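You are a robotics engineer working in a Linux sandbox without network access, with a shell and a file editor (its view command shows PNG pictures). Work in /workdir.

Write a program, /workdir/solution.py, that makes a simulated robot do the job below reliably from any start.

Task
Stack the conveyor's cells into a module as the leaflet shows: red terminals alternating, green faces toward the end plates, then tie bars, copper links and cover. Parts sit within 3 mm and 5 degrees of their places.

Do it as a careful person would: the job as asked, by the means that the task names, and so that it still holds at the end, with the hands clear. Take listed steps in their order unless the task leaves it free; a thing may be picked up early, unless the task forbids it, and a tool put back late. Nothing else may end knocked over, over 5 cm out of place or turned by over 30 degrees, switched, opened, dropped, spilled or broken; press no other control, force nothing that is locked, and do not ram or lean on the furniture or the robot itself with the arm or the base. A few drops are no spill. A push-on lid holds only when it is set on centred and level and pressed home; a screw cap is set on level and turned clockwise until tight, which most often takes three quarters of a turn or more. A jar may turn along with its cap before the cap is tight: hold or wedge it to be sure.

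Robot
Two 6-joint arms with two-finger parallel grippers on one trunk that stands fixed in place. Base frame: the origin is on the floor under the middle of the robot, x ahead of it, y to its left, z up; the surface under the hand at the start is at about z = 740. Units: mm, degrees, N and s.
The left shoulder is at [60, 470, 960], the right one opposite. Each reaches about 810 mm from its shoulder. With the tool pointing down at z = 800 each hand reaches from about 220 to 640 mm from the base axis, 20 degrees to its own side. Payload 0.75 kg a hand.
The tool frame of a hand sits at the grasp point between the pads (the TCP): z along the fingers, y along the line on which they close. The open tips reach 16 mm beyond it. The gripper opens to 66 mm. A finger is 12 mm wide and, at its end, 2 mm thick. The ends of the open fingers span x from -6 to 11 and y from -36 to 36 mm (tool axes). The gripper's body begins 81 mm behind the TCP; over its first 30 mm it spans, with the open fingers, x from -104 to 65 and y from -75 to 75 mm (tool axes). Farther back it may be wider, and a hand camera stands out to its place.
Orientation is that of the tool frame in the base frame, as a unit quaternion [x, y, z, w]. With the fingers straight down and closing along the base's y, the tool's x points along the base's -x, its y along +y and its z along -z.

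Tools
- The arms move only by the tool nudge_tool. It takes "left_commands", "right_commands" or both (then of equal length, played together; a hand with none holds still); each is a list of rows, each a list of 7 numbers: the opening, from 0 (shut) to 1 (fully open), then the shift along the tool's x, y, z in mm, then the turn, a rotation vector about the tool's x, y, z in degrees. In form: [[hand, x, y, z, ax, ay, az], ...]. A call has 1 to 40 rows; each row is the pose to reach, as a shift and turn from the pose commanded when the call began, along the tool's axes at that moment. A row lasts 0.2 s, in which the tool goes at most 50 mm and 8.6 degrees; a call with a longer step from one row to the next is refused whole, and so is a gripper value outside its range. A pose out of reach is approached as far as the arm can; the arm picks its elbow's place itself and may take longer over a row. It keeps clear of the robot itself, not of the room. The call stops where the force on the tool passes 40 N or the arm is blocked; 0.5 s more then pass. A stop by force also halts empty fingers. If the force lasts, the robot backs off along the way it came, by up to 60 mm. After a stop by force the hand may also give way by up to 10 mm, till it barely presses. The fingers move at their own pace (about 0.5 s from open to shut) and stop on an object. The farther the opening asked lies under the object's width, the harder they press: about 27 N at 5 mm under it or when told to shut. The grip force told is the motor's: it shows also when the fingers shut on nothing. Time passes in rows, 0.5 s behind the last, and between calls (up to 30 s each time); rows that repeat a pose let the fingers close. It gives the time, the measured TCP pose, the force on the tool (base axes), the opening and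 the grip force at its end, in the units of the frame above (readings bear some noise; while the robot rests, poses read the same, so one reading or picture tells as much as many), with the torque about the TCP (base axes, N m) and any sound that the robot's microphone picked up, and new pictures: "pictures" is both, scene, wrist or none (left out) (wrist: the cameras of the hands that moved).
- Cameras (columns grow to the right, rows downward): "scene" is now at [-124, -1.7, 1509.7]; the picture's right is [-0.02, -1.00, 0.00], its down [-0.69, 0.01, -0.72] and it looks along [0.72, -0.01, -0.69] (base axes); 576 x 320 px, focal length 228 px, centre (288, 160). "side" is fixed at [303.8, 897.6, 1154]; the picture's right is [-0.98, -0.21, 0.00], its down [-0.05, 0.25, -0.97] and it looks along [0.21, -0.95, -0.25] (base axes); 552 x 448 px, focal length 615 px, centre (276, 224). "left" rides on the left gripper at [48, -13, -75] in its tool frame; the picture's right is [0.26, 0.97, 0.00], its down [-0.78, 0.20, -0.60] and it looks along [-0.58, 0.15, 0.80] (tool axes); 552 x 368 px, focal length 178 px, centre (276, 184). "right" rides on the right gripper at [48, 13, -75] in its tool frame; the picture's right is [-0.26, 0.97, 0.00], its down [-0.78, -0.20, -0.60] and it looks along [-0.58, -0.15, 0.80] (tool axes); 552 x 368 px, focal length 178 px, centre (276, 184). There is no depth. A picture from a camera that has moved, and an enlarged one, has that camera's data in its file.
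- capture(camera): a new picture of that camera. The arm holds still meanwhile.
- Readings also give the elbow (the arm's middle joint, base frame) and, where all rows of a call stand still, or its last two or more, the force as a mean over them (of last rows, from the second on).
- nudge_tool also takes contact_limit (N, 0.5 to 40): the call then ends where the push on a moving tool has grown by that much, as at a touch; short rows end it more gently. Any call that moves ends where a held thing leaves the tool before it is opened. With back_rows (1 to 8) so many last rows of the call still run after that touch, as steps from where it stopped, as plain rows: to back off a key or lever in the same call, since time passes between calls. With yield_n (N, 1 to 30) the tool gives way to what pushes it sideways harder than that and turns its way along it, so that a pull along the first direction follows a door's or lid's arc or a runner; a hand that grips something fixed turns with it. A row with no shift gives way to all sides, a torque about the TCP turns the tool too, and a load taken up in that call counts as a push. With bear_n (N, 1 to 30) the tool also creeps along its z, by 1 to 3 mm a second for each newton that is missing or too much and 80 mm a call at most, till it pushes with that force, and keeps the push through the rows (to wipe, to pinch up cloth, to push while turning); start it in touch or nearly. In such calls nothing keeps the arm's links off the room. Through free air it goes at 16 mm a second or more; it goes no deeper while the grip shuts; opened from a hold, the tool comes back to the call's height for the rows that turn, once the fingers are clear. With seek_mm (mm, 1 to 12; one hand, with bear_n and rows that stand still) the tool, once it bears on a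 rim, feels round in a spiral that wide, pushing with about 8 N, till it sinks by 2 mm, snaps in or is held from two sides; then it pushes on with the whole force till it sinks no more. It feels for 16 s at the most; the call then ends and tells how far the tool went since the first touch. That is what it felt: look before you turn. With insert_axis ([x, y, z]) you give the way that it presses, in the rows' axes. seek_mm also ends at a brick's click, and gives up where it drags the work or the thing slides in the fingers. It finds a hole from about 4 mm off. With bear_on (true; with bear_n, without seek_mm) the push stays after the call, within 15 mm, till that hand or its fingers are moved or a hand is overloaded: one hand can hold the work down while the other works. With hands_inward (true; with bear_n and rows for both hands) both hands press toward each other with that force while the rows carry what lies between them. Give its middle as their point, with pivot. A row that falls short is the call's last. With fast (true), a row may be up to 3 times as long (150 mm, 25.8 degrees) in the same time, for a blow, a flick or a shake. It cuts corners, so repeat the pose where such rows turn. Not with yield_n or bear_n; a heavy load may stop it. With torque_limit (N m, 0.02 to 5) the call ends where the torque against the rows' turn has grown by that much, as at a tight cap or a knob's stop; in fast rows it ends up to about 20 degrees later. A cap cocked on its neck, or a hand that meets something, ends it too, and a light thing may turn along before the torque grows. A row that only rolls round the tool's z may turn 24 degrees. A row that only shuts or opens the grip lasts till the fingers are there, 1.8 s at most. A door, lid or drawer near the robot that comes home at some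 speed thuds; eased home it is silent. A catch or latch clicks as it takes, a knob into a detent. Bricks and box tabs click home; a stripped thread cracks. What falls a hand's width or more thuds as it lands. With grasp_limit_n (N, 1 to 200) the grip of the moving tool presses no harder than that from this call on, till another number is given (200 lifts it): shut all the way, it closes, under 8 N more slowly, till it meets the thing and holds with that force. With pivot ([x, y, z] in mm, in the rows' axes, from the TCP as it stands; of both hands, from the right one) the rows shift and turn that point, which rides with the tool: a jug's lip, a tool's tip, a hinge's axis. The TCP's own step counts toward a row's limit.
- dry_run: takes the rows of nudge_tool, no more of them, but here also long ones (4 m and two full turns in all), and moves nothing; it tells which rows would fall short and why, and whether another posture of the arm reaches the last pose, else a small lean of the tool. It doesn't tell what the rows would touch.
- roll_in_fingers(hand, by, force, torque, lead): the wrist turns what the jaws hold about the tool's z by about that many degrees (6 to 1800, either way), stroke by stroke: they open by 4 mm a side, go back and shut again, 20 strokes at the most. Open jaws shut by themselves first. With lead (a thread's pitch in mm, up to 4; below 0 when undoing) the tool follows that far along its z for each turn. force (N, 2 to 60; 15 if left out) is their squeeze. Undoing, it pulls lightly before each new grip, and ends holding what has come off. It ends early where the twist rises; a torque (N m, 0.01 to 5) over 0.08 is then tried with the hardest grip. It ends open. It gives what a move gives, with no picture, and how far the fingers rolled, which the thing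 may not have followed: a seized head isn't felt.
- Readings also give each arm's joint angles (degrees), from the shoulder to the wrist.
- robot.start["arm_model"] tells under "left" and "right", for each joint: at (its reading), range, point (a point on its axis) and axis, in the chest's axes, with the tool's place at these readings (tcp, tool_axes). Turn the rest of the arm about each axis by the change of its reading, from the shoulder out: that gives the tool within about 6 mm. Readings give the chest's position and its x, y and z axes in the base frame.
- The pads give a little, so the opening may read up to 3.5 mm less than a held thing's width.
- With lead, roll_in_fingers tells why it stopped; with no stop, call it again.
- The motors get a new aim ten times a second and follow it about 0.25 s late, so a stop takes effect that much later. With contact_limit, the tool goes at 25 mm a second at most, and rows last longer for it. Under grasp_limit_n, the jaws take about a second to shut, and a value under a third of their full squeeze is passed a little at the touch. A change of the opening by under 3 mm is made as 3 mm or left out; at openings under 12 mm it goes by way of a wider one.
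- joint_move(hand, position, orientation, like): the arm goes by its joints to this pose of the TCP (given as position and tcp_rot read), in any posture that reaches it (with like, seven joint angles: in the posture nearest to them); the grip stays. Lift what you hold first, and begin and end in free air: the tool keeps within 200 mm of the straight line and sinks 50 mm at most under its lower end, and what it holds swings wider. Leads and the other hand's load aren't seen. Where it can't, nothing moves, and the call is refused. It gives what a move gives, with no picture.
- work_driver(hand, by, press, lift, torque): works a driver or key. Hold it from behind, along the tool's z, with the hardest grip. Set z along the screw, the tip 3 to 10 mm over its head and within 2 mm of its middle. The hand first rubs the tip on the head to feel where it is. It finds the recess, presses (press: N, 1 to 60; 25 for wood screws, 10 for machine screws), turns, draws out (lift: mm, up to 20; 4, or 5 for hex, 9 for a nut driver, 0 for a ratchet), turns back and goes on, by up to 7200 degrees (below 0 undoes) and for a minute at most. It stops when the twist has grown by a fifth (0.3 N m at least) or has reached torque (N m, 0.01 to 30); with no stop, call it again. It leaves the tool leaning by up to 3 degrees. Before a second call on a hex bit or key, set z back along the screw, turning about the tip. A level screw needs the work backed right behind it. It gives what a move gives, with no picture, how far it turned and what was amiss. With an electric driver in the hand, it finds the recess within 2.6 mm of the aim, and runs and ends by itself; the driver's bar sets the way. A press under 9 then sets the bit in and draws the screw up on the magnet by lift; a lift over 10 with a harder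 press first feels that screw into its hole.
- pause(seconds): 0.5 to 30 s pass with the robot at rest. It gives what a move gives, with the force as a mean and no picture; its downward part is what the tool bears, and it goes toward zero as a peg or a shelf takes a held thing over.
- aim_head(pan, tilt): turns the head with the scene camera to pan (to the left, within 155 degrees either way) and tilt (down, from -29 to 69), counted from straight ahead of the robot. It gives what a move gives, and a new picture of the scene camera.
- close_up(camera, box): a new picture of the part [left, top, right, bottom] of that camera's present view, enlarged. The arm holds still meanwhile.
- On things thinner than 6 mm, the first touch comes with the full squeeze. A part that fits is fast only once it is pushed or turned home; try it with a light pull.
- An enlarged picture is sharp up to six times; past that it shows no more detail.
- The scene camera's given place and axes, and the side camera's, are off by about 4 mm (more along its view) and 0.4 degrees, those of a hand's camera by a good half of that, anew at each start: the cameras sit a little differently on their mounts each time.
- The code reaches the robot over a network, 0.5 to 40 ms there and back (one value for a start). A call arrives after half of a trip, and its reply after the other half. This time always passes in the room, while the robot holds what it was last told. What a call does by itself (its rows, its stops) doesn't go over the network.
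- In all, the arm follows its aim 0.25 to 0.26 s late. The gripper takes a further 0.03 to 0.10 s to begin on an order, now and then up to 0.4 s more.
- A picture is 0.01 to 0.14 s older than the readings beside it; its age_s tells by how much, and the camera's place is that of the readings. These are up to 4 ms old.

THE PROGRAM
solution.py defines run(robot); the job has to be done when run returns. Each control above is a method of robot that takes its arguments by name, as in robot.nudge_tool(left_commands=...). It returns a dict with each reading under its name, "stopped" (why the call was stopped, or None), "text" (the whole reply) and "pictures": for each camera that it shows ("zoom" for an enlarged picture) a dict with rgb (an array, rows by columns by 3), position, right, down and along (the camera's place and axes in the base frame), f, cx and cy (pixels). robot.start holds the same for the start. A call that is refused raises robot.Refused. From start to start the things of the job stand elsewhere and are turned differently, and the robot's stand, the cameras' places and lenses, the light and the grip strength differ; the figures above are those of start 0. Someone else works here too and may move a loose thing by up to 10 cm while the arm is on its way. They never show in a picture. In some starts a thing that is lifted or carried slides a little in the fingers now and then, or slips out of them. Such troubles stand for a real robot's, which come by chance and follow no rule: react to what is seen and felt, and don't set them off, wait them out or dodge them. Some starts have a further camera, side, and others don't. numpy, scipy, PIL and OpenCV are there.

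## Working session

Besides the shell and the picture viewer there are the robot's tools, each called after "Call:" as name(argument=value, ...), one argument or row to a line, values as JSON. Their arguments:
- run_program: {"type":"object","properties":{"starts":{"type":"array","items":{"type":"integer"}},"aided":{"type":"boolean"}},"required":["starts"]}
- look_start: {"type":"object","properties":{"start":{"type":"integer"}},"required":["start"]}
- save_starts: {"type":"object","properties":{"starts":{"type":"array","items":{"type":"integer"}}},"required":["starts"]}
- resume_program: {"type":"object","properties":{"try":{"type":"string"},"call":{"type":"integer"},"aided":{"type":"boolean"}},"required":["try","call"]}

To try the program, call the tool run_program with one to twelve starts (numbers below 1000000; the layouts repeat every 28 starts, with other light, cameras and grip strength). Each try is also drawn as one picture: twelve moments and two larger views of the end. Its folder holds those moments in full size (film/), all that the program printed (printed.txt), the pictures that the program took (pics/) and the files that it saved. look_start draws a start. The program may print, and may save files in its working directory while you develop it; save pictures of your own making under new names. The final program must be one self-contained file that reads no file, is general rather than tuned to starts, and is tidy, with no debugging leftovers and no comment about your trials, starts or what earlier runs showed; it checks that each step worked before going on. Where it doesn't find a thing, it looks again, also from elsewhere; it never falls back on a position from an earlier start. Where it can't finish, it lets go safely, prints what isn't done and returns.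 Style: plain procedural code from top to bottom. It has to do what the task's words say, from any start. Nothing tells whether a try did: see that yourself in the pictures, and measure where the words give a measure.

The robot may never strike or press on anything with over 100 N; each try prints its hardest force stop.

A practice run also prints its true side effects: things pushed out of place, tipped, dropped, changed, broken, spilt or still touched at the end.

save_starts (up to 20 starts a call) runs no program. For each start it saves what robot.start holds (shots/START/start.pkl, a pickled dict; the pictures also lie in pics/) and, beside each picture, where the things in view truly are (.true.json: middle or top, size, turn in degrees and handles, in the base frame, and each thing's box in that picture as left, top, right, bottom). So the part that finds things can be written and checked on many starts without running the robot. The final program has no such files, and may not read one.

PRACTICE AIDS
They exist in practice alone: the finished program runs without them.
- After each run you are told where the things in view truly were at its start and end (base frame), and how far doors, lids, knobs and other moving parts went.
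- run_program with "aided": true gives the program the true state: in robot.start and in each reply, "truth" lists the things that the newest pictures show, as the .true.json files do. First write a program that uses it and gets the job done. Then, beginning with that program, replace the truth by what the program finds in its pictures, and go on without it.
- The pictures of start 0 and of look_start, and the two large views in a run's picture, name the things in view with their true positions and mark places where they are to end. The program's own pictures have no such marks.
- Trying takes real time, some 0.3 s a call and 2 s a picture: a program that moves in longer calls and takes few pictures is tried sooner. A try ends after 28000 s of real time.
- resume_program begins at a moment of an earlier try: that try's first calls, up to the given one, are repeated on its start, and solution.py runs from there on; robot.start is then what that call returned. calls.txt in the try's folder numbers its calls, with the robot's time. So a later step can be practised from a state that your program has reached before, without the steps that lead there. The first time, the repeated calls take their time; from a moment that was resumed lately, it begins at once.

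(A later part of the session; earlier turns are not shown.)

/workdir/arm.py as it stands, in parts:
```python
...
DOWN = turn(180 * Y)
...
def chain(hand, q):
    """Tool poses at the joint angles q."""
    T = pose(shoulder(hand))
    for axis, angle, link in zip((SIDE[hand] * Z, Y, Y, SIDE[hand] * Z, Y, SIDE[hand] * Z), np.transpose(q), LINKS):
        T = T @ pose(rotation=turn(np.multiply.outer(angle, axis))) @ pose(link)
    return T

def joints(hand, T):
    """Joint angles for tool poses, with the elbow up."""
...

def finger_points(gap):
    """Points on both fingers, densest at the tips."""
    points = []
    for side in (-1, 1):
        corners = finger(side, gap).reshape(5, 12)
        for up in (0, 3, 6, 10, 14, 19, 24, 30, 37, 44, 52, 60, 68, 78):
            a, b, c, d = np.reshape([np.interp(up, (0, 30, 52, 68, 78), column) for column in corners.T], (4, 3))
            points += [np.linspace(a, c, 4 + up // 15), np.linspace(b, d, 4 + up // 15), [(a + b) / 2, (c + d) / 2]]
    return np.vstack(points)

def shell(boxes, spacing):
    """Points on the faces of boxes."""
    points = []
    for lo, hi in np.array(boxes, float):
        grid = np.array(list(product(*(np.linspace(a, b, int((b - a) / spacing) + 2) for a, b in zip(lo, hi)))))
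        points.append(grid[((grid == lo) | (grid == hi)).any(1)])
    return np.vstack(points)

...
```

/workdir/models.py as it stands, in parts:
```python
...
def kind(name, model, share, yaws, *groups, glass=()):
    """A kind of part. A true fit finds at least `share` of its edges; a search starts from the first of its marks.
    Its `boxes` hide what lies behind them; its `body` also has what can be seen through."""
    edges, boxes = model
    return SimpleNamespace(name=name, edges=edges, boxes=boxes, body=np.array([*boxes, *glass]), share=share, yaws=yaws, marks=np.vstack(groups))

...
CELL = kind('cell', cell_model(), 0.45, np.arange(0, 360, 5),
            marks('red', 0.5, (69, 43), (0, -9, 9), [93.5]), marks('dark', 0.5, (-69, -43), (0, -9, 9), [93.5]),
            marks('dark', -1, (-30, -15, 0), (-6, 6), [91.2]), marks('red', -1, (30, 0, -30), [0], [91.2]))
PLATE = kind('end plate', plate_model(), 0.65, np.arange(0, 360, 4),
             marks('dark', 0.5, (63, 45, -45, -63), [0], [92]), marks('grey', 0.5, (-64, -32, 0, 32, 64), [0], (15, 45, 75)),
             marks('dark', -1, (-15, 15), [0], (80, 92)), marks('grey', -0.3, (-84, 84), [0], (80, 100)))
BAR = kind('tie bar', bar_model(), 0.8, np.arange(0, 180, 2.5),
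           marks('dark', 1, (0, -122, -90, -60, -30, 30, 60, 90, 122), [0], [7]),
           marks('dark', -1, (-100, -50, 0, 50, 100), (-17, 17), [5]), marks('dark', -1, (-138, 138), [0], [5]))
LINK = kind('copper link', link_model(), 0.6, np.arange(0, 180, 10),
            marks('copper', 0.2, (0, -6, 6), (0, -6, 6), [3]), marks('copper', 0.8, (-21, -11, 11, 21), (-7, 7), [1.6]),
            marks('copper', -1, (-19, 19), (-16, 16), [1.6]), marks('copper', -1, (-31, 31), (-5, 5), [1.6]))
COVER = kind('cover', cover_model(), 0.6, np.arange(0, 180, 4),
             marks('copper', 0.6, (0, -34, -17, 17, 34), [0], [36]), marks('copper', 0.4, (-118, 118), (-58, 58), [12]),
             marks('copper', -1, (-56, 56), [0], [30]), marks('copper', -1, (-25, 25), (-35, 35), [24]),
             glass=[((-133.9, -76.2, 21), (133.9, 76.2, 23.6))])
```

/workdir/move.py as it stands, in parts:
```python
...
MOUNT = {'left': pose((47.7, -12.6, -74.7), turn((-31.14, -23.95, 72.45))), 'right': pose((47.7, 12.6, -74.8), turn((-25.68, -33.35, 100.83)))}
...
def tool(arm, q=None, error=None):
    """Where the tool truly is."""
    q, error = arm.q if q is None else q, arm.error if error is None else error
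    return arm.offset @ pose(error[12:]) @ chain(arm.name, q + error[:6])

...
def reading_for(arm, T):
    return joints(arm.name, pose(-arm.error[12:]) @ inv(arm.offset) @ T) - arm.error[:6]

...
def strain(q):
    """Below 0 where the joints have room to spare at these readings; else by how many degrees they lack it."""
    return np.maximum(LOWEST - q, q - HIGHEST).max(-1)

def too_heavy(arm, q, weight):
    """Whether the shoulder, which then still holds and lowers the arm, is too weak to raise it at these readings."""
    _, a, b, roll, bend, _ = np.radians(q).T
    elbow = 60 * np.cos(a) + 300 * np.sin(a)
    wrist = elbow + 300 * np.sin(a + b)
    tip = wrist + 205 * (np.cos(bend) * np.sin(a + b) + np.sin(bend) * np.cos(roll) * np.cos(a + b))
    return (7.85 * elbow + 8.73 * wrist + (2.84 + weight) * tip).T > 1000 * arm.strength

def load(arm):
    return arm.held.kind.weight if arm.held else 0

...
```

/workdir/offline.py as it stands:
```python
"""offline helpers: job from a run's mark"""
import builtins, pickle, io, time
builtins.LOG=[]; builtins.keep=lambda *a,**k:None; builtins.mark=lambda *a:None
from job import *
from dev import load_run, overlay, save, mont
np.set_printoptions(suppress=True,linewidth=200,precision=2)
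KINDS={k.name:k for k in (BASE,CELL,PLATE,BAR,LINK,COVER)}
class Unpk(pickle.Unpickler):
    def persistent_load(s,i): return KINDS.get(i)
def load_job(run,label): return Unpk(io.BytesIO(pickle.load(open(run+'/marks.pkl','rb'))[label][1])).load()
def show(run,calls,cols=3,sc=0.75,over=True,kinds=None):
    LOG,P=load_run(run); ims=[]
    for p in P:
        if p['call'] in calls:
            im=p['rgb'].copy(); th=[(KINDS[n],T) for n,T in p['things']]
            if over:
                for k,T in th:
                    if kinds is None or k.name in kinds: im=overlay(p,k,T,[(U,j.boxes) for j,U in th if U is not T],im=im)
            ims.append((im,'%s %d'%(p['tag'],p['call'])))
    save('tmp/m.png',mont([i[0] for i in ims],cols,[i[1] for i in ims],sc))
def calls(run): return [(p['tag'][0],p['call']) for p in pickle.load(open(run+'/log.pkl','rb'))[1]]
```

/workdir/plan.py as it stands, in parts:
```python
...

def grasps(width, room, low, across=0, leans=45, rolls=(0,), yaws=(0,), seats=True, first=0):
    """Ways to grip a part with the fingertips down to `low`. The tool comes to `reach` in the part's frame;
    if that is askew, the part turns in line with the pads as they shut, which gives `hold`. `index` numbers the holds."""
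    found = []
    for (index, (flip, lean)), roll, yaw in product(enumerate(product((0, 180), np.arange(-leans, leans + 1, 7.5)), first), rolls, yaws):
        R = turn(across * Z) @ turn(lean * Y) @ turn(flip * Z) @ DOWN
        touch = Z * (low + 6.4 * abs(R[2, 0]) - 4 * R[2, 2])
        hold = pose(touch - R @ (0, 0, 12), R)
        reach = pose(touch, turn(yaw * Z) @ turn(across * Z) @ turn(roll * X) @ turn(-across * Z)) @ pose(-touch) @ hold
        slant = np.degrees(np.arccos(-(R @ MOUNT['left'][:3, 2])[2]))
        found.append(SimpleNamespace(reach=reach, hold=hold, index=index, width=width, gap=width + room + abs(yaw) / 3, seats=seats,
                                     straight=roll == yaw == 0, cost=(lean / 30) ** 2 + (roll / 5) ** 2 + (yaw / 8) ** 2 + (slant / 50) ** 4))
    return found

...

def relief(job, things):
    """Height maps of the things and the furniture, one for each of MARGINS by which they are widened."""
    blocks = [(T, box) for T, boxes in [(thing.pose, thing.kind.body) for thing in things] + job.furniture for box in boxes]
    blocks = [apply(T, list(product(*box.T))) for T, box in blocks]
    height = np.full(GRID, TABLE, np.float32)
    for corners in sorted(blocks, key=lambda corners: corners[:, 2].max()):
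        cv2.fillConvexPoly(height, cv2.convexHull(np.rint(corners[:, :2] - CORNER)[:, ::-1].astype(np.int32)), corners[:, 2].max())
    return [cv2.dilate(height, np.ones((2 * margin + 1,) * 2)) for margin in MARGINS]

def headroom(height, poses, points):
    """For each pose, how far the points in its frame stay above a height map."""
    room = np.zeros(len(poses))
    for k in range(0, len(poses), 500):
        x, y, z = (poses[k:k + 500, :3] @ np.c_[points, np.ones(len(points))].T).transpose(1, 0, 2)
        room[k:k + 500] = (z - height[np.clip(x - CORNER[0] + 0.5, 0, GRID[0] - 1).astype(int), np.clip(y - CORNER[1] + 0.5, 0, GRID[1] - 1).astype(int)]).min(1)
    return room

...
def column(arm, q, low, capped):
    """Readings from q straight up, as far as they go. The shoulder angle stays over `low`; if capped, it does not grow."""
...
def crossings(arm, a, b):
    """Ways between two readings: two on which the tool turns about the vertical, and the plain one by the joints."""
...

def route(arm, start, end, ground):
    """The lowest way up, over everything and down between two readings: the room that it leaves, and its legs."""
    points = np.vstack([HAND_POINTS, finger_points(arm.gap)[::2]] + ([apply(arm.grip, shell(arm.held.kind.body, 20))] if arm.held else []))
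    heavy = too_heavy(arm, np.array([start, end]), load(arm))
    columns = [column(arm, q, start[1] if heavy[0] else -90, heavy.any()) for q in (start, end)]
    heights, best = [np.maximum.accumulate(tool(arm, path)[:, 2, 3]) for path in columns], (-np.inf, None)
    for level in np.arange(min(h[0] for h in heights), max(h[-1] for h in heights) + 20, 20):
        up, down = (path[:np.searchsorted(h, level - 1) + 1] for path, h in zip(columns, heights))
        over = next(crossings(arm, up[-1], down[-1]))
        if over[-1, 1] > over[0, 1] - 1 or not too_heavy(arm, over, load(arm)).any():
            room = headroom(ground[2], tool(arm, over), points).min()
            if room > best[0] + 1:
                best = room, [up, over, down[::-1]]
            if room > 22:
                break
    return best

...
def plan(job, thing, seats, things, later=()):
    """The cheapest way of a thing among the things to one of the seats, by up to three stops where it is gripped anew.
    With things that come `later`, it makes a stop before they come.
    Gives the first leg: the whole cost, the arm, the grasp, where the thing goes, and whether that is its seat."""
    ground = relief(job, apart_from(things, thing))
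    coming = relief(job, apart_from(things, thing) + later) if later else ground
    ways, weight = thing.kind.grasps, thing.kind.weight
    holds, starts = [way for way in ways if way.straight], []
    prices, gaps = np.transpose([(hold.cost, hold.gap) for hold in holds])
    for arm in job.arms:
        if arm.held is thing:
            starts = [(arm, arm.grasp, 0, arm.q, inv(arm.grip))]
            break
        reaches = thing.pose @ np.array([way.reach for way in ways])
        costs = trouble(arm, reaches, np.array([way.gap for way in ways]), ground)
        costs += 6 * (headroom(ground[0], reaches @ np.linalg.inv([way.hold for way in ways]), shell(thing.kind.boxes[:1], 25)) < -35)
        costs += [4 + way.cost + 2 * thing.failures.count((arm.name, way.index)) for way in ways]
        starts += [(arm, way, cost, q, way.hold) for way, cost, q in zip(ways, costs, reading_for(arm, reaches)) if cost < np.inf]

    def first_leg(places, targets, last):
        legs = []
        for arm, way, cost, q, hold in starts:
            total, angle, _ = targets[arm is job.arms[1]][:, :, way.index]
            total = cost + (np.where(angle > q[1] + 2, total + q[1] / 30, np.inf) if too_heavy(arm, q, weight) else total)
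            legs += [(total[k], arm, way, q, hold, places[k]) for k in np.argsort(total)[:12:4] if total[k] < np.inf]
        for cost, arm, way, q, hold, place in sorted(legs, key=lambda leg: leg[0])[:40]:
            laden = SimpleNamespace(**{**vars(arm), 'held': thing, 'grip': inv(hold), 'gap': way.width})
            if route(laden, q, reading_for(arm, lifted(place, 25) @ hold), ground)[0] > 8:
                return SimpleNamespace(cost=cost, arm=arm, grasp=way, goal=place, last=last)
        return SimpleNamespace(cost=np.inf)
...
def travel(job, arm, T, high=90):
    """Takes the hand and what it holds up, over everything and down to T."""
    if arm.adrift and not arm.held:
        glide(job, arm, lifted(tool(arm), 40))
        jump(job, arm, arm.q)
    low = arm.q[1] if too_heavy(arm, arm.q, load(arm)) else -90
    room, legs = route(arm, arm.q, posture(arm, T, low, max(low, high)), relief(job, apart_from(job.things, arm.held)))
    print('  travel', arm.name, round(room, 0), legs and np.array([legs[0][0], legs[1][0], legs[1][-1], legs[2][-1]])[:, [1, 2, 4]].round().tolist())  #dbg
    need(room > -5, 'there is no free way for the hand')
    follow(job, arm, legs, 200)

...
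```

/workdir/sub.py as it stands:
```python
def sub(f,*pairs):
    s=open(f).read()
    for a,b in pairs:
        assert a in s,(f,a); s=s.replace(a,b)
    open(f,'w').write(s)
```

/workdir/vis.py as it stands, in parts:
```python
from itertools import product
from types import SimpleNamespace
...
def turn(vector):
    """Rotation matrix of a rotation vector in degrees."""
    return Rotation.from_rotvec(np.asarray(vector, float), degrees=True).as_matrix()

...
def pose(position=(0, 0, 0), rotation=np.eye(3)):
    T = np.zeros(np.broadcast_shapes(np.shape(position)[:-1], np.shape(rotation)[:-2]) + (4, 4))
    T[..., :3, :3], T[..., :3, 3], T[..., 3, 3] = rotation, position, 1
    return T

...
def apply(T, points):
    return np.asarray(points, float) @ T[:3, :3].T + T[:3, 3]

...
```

```bash
cd /workdir && python3 - <<'E'
from sub import sub
s=open('plan.py').read()
a=s.index('def grasps'); b=s.index('def relief')
s=s[:a]+'''def grasps(width, room, low, across=0, leans=45, rolls=(0,), yaws=(0,), shift=0, seats=True):
    """For each hold on a part, with the fingertips down to `low`, the ways to take it. The tool comes to `reach` in the part's frame;
    if that is askew, the part turns in line with the pads as they shut, which gives `hold`. The first way is the straight one."""
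    for flip, lean in product((0, 180), np.arange(-leans, leans + 1, 7.5)):
        R = turn(across * Z) @ turn(lean * Y) @ turn(flip * Z) @ DOWN
        touch = shift * X + Z * (low + 6.4 * abs(R[2, 0]) - 4 * R[2, 2])
        hold = pose(touch - R @ (0, 0, 12), R)
        slant = np.degrees(np.arccos(-(R @ MOUNT['left'][:3, 2])[2]))
        cost = (lean / 30) ** 2 + (slant / 50) ** 4 + abs(shift) / 10
        yield [SimpleNamespace(reach=pose(touch, turn((yaw + across) * Z) @ turn(roll * X) @ turn(-across * Z)) @ pose(-touch) @ hold, hold=hold, width=width,
                               gap=room + (width + 13 * np.sin(np.radians(abs(yaw)))) / np.cos(np.radians(yaw)), seats=seats,
                               cost=cost + (roll / 5) ** 2 + (yaw / 8) ** 2) for roll, yaw in product(rolls, yaws)]

def equip(kind, weight, ease, *sets):
    """Gives a kind its weight in N, how far the fingers open to leave it in its seat, its holds, and those ways to take it
    on which the open fingers do not meet it."""
    kind.weight, kind.ease, kind.holds, kind.grasps = weight, ease, [], []
    for index, ways in enumerate(ways for group in sets for ways in group):
        kind.holds.append(ways[0])
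        for way in ways:
            way.index, points = index, apply(way.reach, finger_points(way.gap))[:, None]
            if way is ways[0] or not ((points > kind.body[:, 0] - 0.5) & (points < kind.body[:, 1] + 0.5)).all(2).any():
                kind.grasps.append(way)

ROLLS, YAWS = (0, -5, 5, -10, 10), (0, -10, 10, -20, 20, -30, 30, -40, 40, -50, 50)
equip(CELL, 7.3, 4.5, grasps(26.5, 18, 76, leans=60, rolls=ROLLS, yaws=YAWS[:5]))
equip(PLATE, 4.7, 10, grasps(8, 20, 100, leans=60, yaws=YAWS[:7]), grasps(22, 11.5, 109, 90, 75, yaws=YAWS[:7], seats=False))
equip(BAR, 1, 9, grasps(16, 12, 3.5, yaws=YAWS[:5]))
equip(LINK, 0.1, 9, grasps(20, 12, 1.2, yaws=YAWS[:3]), grasps(10, 12, 2.4, 90, 30, seats=False))
equip(COVER, 1.5, 14, grasps(18.4, 20, 27, rolls=ROLLS, yaws=YAWS[:7]),
      *(grasps(18.4, 14, 27, leans=52.5, rolls=ROLLS[:1] + ROLLS[3:], yaws=YAWS, shift=shift, seats=False) for shift in (-28, 28)))

'''+s[b:]
open('plan.py','w').write(s)
sub('plan.py',("""    ways, weight = thing.kind.grasps, thing.kind.weight
    holds, starts = [way for way in ways if way.straight], []
""","""    ways, holds, weight, starts = thing.kind.grasps, thing.kind.holds, thing.kind.weight, []
"""),("shell(thing.kind.boxes[:1], 25)) < -35)","shell(thing.kind.body, 25)) < -35)"),
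("np.where(angle > q[1] + 2, total + q[1] / 30, np.inf) if too_heavy(arm, q, weight) else total)","total + q[1] / 30 + 14 * (angle < q[1] + 2) if too_heavy(arm, q, weight) else total)"),
("""def route(arm, start, end, ground):""",'''def tucks(arm, q):
    """Ways to swing the tool round the wrist till the shoulder can raise the arm again."""
    T = chain(arm.name, q)
    wrist = apply(T, (0, 0, -200))
    for side in (-1, 1):
        path = joints(arm.name, pose(wrist, turn(np.outer(np.arange(0, 150, 3), side * Z))) @ pose(-wrist) @ T)
        path = path[:np.argmin(too_heavy(arm, path, load(arm) + 0.7)) + 1]
        if len(path) > 1 and strain(path).max() < 2 and np.abs(np.diff(path, axis=0)).max() < 20:
            yield path

def route(arm, start, end, ground):'''),
("""    columns = [column(arm, q, start[1] if heavy[0] else -90, heavy.any()) for q in (start, end)]
""","""    low, tuck = start[1] if heavy[0] else -90, heavy[0] and end[1] < start[1] - 1
    columns = [column(arm, start, low, heavy.any()), column(arm, end, -90, heavy[1]) if tuck else column(arm, end, low, heavy.any())]
"""),
("""        over = next(crossings(arm, up[-1], down[-1]))
        if over[-1, 1] > over[0, 1] - 1 or not too_heavy(arm, over, load(arm)).any():
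            room = headroom(ground[2], tool(arm, over), points).min()
            if room > best[0] + 1:
                best = room, [up, over, down[::-1]]
            if room > 22:
                break
""","""        for aside in tucks(arm, up[-1]) if tuck else [up[-1:]]:
            over = next(crossings(arm, aside[-1], down[-1]))
            if over[-1, 1] > over[0, 1] - 1 or not too_heavy(arm, over, load(arm)).any():
                room = headroom(ground[2], tool(arm, np.vstack([aside, over])), points).min()
                if room > best[0] + 1:
                    best = room, [up, aside, over, down[::-1]]
        if best[0] > 22:
            break
"""),
("""    low = arm.q[1] if too_heavy(arm, arm.q, load(arm)) else -90
    room""","""    low = arm.q[1] if too_heavy(arm, arm.q, load(arm)) and reading_for(arm, T)[1] > arm.q[1] - 4 else -90
    room"""),
("np.array([legs[0][0], legs[1][0], legs[1][-1], legs[2][-1]])[:, [1, 2, 4]].round().tolist())","np.array([legs[0][0], legs[2][0], legs[2][-1], legs[3][-1]])[:, [1, 2, 4]].round().tolist(), legs and 'TUCK' * (len(legs[1]) > 1))"))
sub('arm.py',("def finger_points(gap):","@cache\ndef finger_points(gap):"))
sub('vis.py',("from itertools import product","from functools import cache\nfrom itertools import product"))
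E
time python3 -c "
from offline import *
for k in (CELL,PLATE,BAR,LINK,COVER): print(k.name,len(k.holds),len(k.grasps))"
python3 dry.py 11 12 22 4 6 9; grep -h PLAN tmp/dry11.txt | grep plate; grep -h "PLAN.*cover" tmp/dry12.txt;  grep -h "PLAN.*link" tmp/dry22.txt
```

```text
cell 34 762
end plate 76 508
tie bar 26 130
copper link 44 96
cover 86 1046
** 11 9s 20 legs 30 P:r c9 L45 q44>8 | P:r c28 L45xa10 q47H>27(-178,-471,0) | C:r c10 L30a5 q45H>51Ht8/54 | K:r c9 L8 q32>21(-117,-231,0)
** 12 21s 20 legs 34 P:r c19 L37a20 q56H>59H(-11,-444,0) | C:r c8 L23 q38H>45Ht8/61 | C:l c17 L37a5 q46H>53H(-53,472,50) | C:r c19 L52a5 q51H>59H(-124,472,50) | K:r c9 L15x q24>31(-131,-474,0) | C:l c34 L60a11 q56H>64H(-173,66,0) | K:r c12 L30x q19>35(8,-324,0) | V:r c40 L45xa40 q63>32(-92,-414,0)
** 22 6s 20 legs 30 P:r c16 L52x q46H>57H(107,-210,0) | C:r c9 L23a5 q45H>49Ht11/54 | C:l c18 L37a14 q51H>55H(-173,90,0) | K:r c11 L30x q29>44(-173,-510,0)
** 4 14s 20 legs 26 C:r c8 L8a5 q45H>54Ht11/42 | C:l c12 L45 q37>62Ht11/37 | C:l c8 L30 q23>57Ht11/42 | C:l c8 L23a5 q46H>52Ht11/49 | K:r c9 L8x q39>20(-153,-249,0) | K:r c9 L8x q31>48(87,-519,0) | P:l c18 L60xa10 q51H>54H(-173,-39,0) | K:r c12 L8 q23>45(-153,21,0)
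** 6 6s 20 legs 25 P:r c16 L52xa10 q50H>54H(128,-182,0) | P:r c34 L60xa10 q49H>44(-90,-453,0) | C:r c8 L15 q47H>51Ht11/49 | C:r c8 L8 q46H>53Ht8/45 | C:l c11 L45 q17>60Ht11/42 | C:l c9 L23 q37H>58Ht11/38
** 9 8s 20 legs 31 P:r c27 L60xa20 q53H>56(-9,-497,0) | K:r c9 L8 q36>21(-111,-318,0)
PLAN r c9 L45 q44>8 end plate [ 642.25 -296.95  740.  ]
PLAN r c28 L45xa10 q47H>27(-178,-471,0) end plate [625.87 -89.93 740.  ]
PLAN r c4 L8 q5>42 end plate [ 280.14 -665.31  740.  ]
PLAN r c40 L45xa40 q63>32(-92,-414,0) cover [ 745.34 -652.16  740.  ]
PLAN r c4 L8 q29>31 cover [ 414.65 -702.29  740.  ]
PLAN r c9 L8 q20>53 copper link [ 350.17 -334.37  740.  ]
PLAN r c6 L8 q20>45 copper link [ 341.25 -409.58  740.  ]
PLAN r c11 L30x q29>44(-173,-510,0) copper link [ 396.71 -408.27  740.  ]
PLAN r c6 L8 q28>45 copper link [ 332.52 -753.34  740.  ]
PLAN r c6 L8 q27>40 copper link [ 413.29 -532.2   740.  ]
PLAN r c6 L8 q22>27 copper link [ 346.32 -568.72  740.  ]
PLAN r c6 L8 q27>27 copper link [ 375.82 -635.33  740.  ]
PLAN r c6 L8 q39>19 copper link [ 412.6  -718.01  740.  ]
real	0m0.777s
user	0m0.910s
sys	0m0.020s
```

```bash
cd /workdir && ls && cat mk && wc -l *.py && tail -30 job.py
```

```text
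a.py
a1.py
a10.py
a2.py
a3.py
a4.py
a5.py
a6.py
a7.py
a8.py
a9.py
arm.py
ba0.py
ba1.py
bak5
build.py
cal1.py
cal2.py
dev.py
dry.py
exp_a.py
exp_b.py
exp_c.py
exp_d.py
fake.py
find.py
g2.py
g_base.py
g_cell.py
g_parts.py
hand.py
harness.py
job.py
kin.py
lint.py
mk
models.py
mont.py
move.py
offline.py
pics
plan.py
plot.py
runs
see.py
shots
sim_plan.py
solution.py
start0
sub.py
t1.py
t2.py
tmp
top.py
util.py
vis.py
#!/bin/sh
python3 build.py "$@" vis.py models.py arm.py see.py move.py plan.py hand.py find.py job.py
     2 a.py
    10 a1.py
    15 a10.py
    32 a2.py
    16 a3.py
    21 a4.py
    14 a5.py
    10 a6.py
    35 a7.py
    35 a8.py
    12 a9.py
    53 arm.py
    39 ba0.py
    74 ba1.py
    13 build.py
    33 cal1.py
    39 cal2.py
    61 dev.py
    34 dry.py
    19 exp_a.py
    59 exp_b.py
    22 exp_c.py
     5 exp_d.py
    27 fake.py
   119 find.py
    21 g2.py
    30 g_base.py
    40 g_cell.py
    67 g_parts.py
   237 hand.py
    56 harness.py
   168 job.py
    21 kin.py
    16 lint.py
   108 models.py
    13 mont.py
   243 move.py
    21 offline.py
   218 plan.py
    17 plot.py
    90 see.py
    34 sim_plan.py
  1504 solution.py
     5 sub.py
    24 t1.py
     9 t2.py
    13 top.py
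    28 util.py
   244 vis.py
  4026 total
def build(job):
    """Fills the slots in their order."""
    for slot in job.slots[len(job.stack):]:
        if len(job.stack) >= LAST: return  #dbg
        mark(job, 's%d' % len(job.stack))  #dbg
        if len(job.stack) == 1:
            prepare(job)
            mark(job, 'p')  #dbg
        need(fill(job, slot), f'no {slot.kind.name} could be put in its place')

def run(robot):
    arms = [new_arm(hand, as_picture(robot.start['pictures'][hand])) for hand in SIDE]
    job = SimpleNamespace(robot=robot, arms=arms, things=[], furniture=[], stack=[])
    mark(job, 'start')  #dbg
    note(job, robot.start)
    if not attempt(get_ready, job):
        print('Not done: nothing was stacked.')
        return
    go_on(job)  #dbg
def go_on(job):  #dbg
    if not attempt(build, job):
        print('Not done, as these parts are missing:', ', '.join(slot.kind.name for slot in job.slots[len(job.stack):]))
    for arm in job.arms:
        put_aside(job, arm)
        attempt(park, job, arm)
LAST = 2  #dbg
def desc(job,thing,leg):  #dbg
    qa=reading_for(leg.arm,thing.pose@leg.grasp.reach); qb=reading_for(leg.arm,leg.goal@leg.grasp.hold); w=thing.kind.weight  #dbg
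    lean=np.degrees(np.arccos(-leg.grasp.hold[2,2])); ask=np.linalg.norm(rotvec((inv(leg.grasp.hold)@leg.grasp.reach)[:3,:3]))  #dbg
    return '%s c%.0f L%.0f%s%s q%.0f%s>%.0f%s%s'%(leg.arm.name[0],leg.cost,lean,'x' if not leg.grasp.seats else '','a%.0f'%ask if ask>1 else '',qa[1],'H'*int(too_heavy(leg.arm,qa,w)),qb[1],'H'*int(too_heavy(leg.arm,qb,w)),('t%.0f/%.0f'%(np.degrees(np.arccos(leg.goal[2,2])),qb[2]) if thing.kind is CELL else '') if leg.last else '(%.0f,%.0f,%.0f)'%tuple(leg.goal[:3,3]-job.base.pose[:3,3]))  #dbg
```

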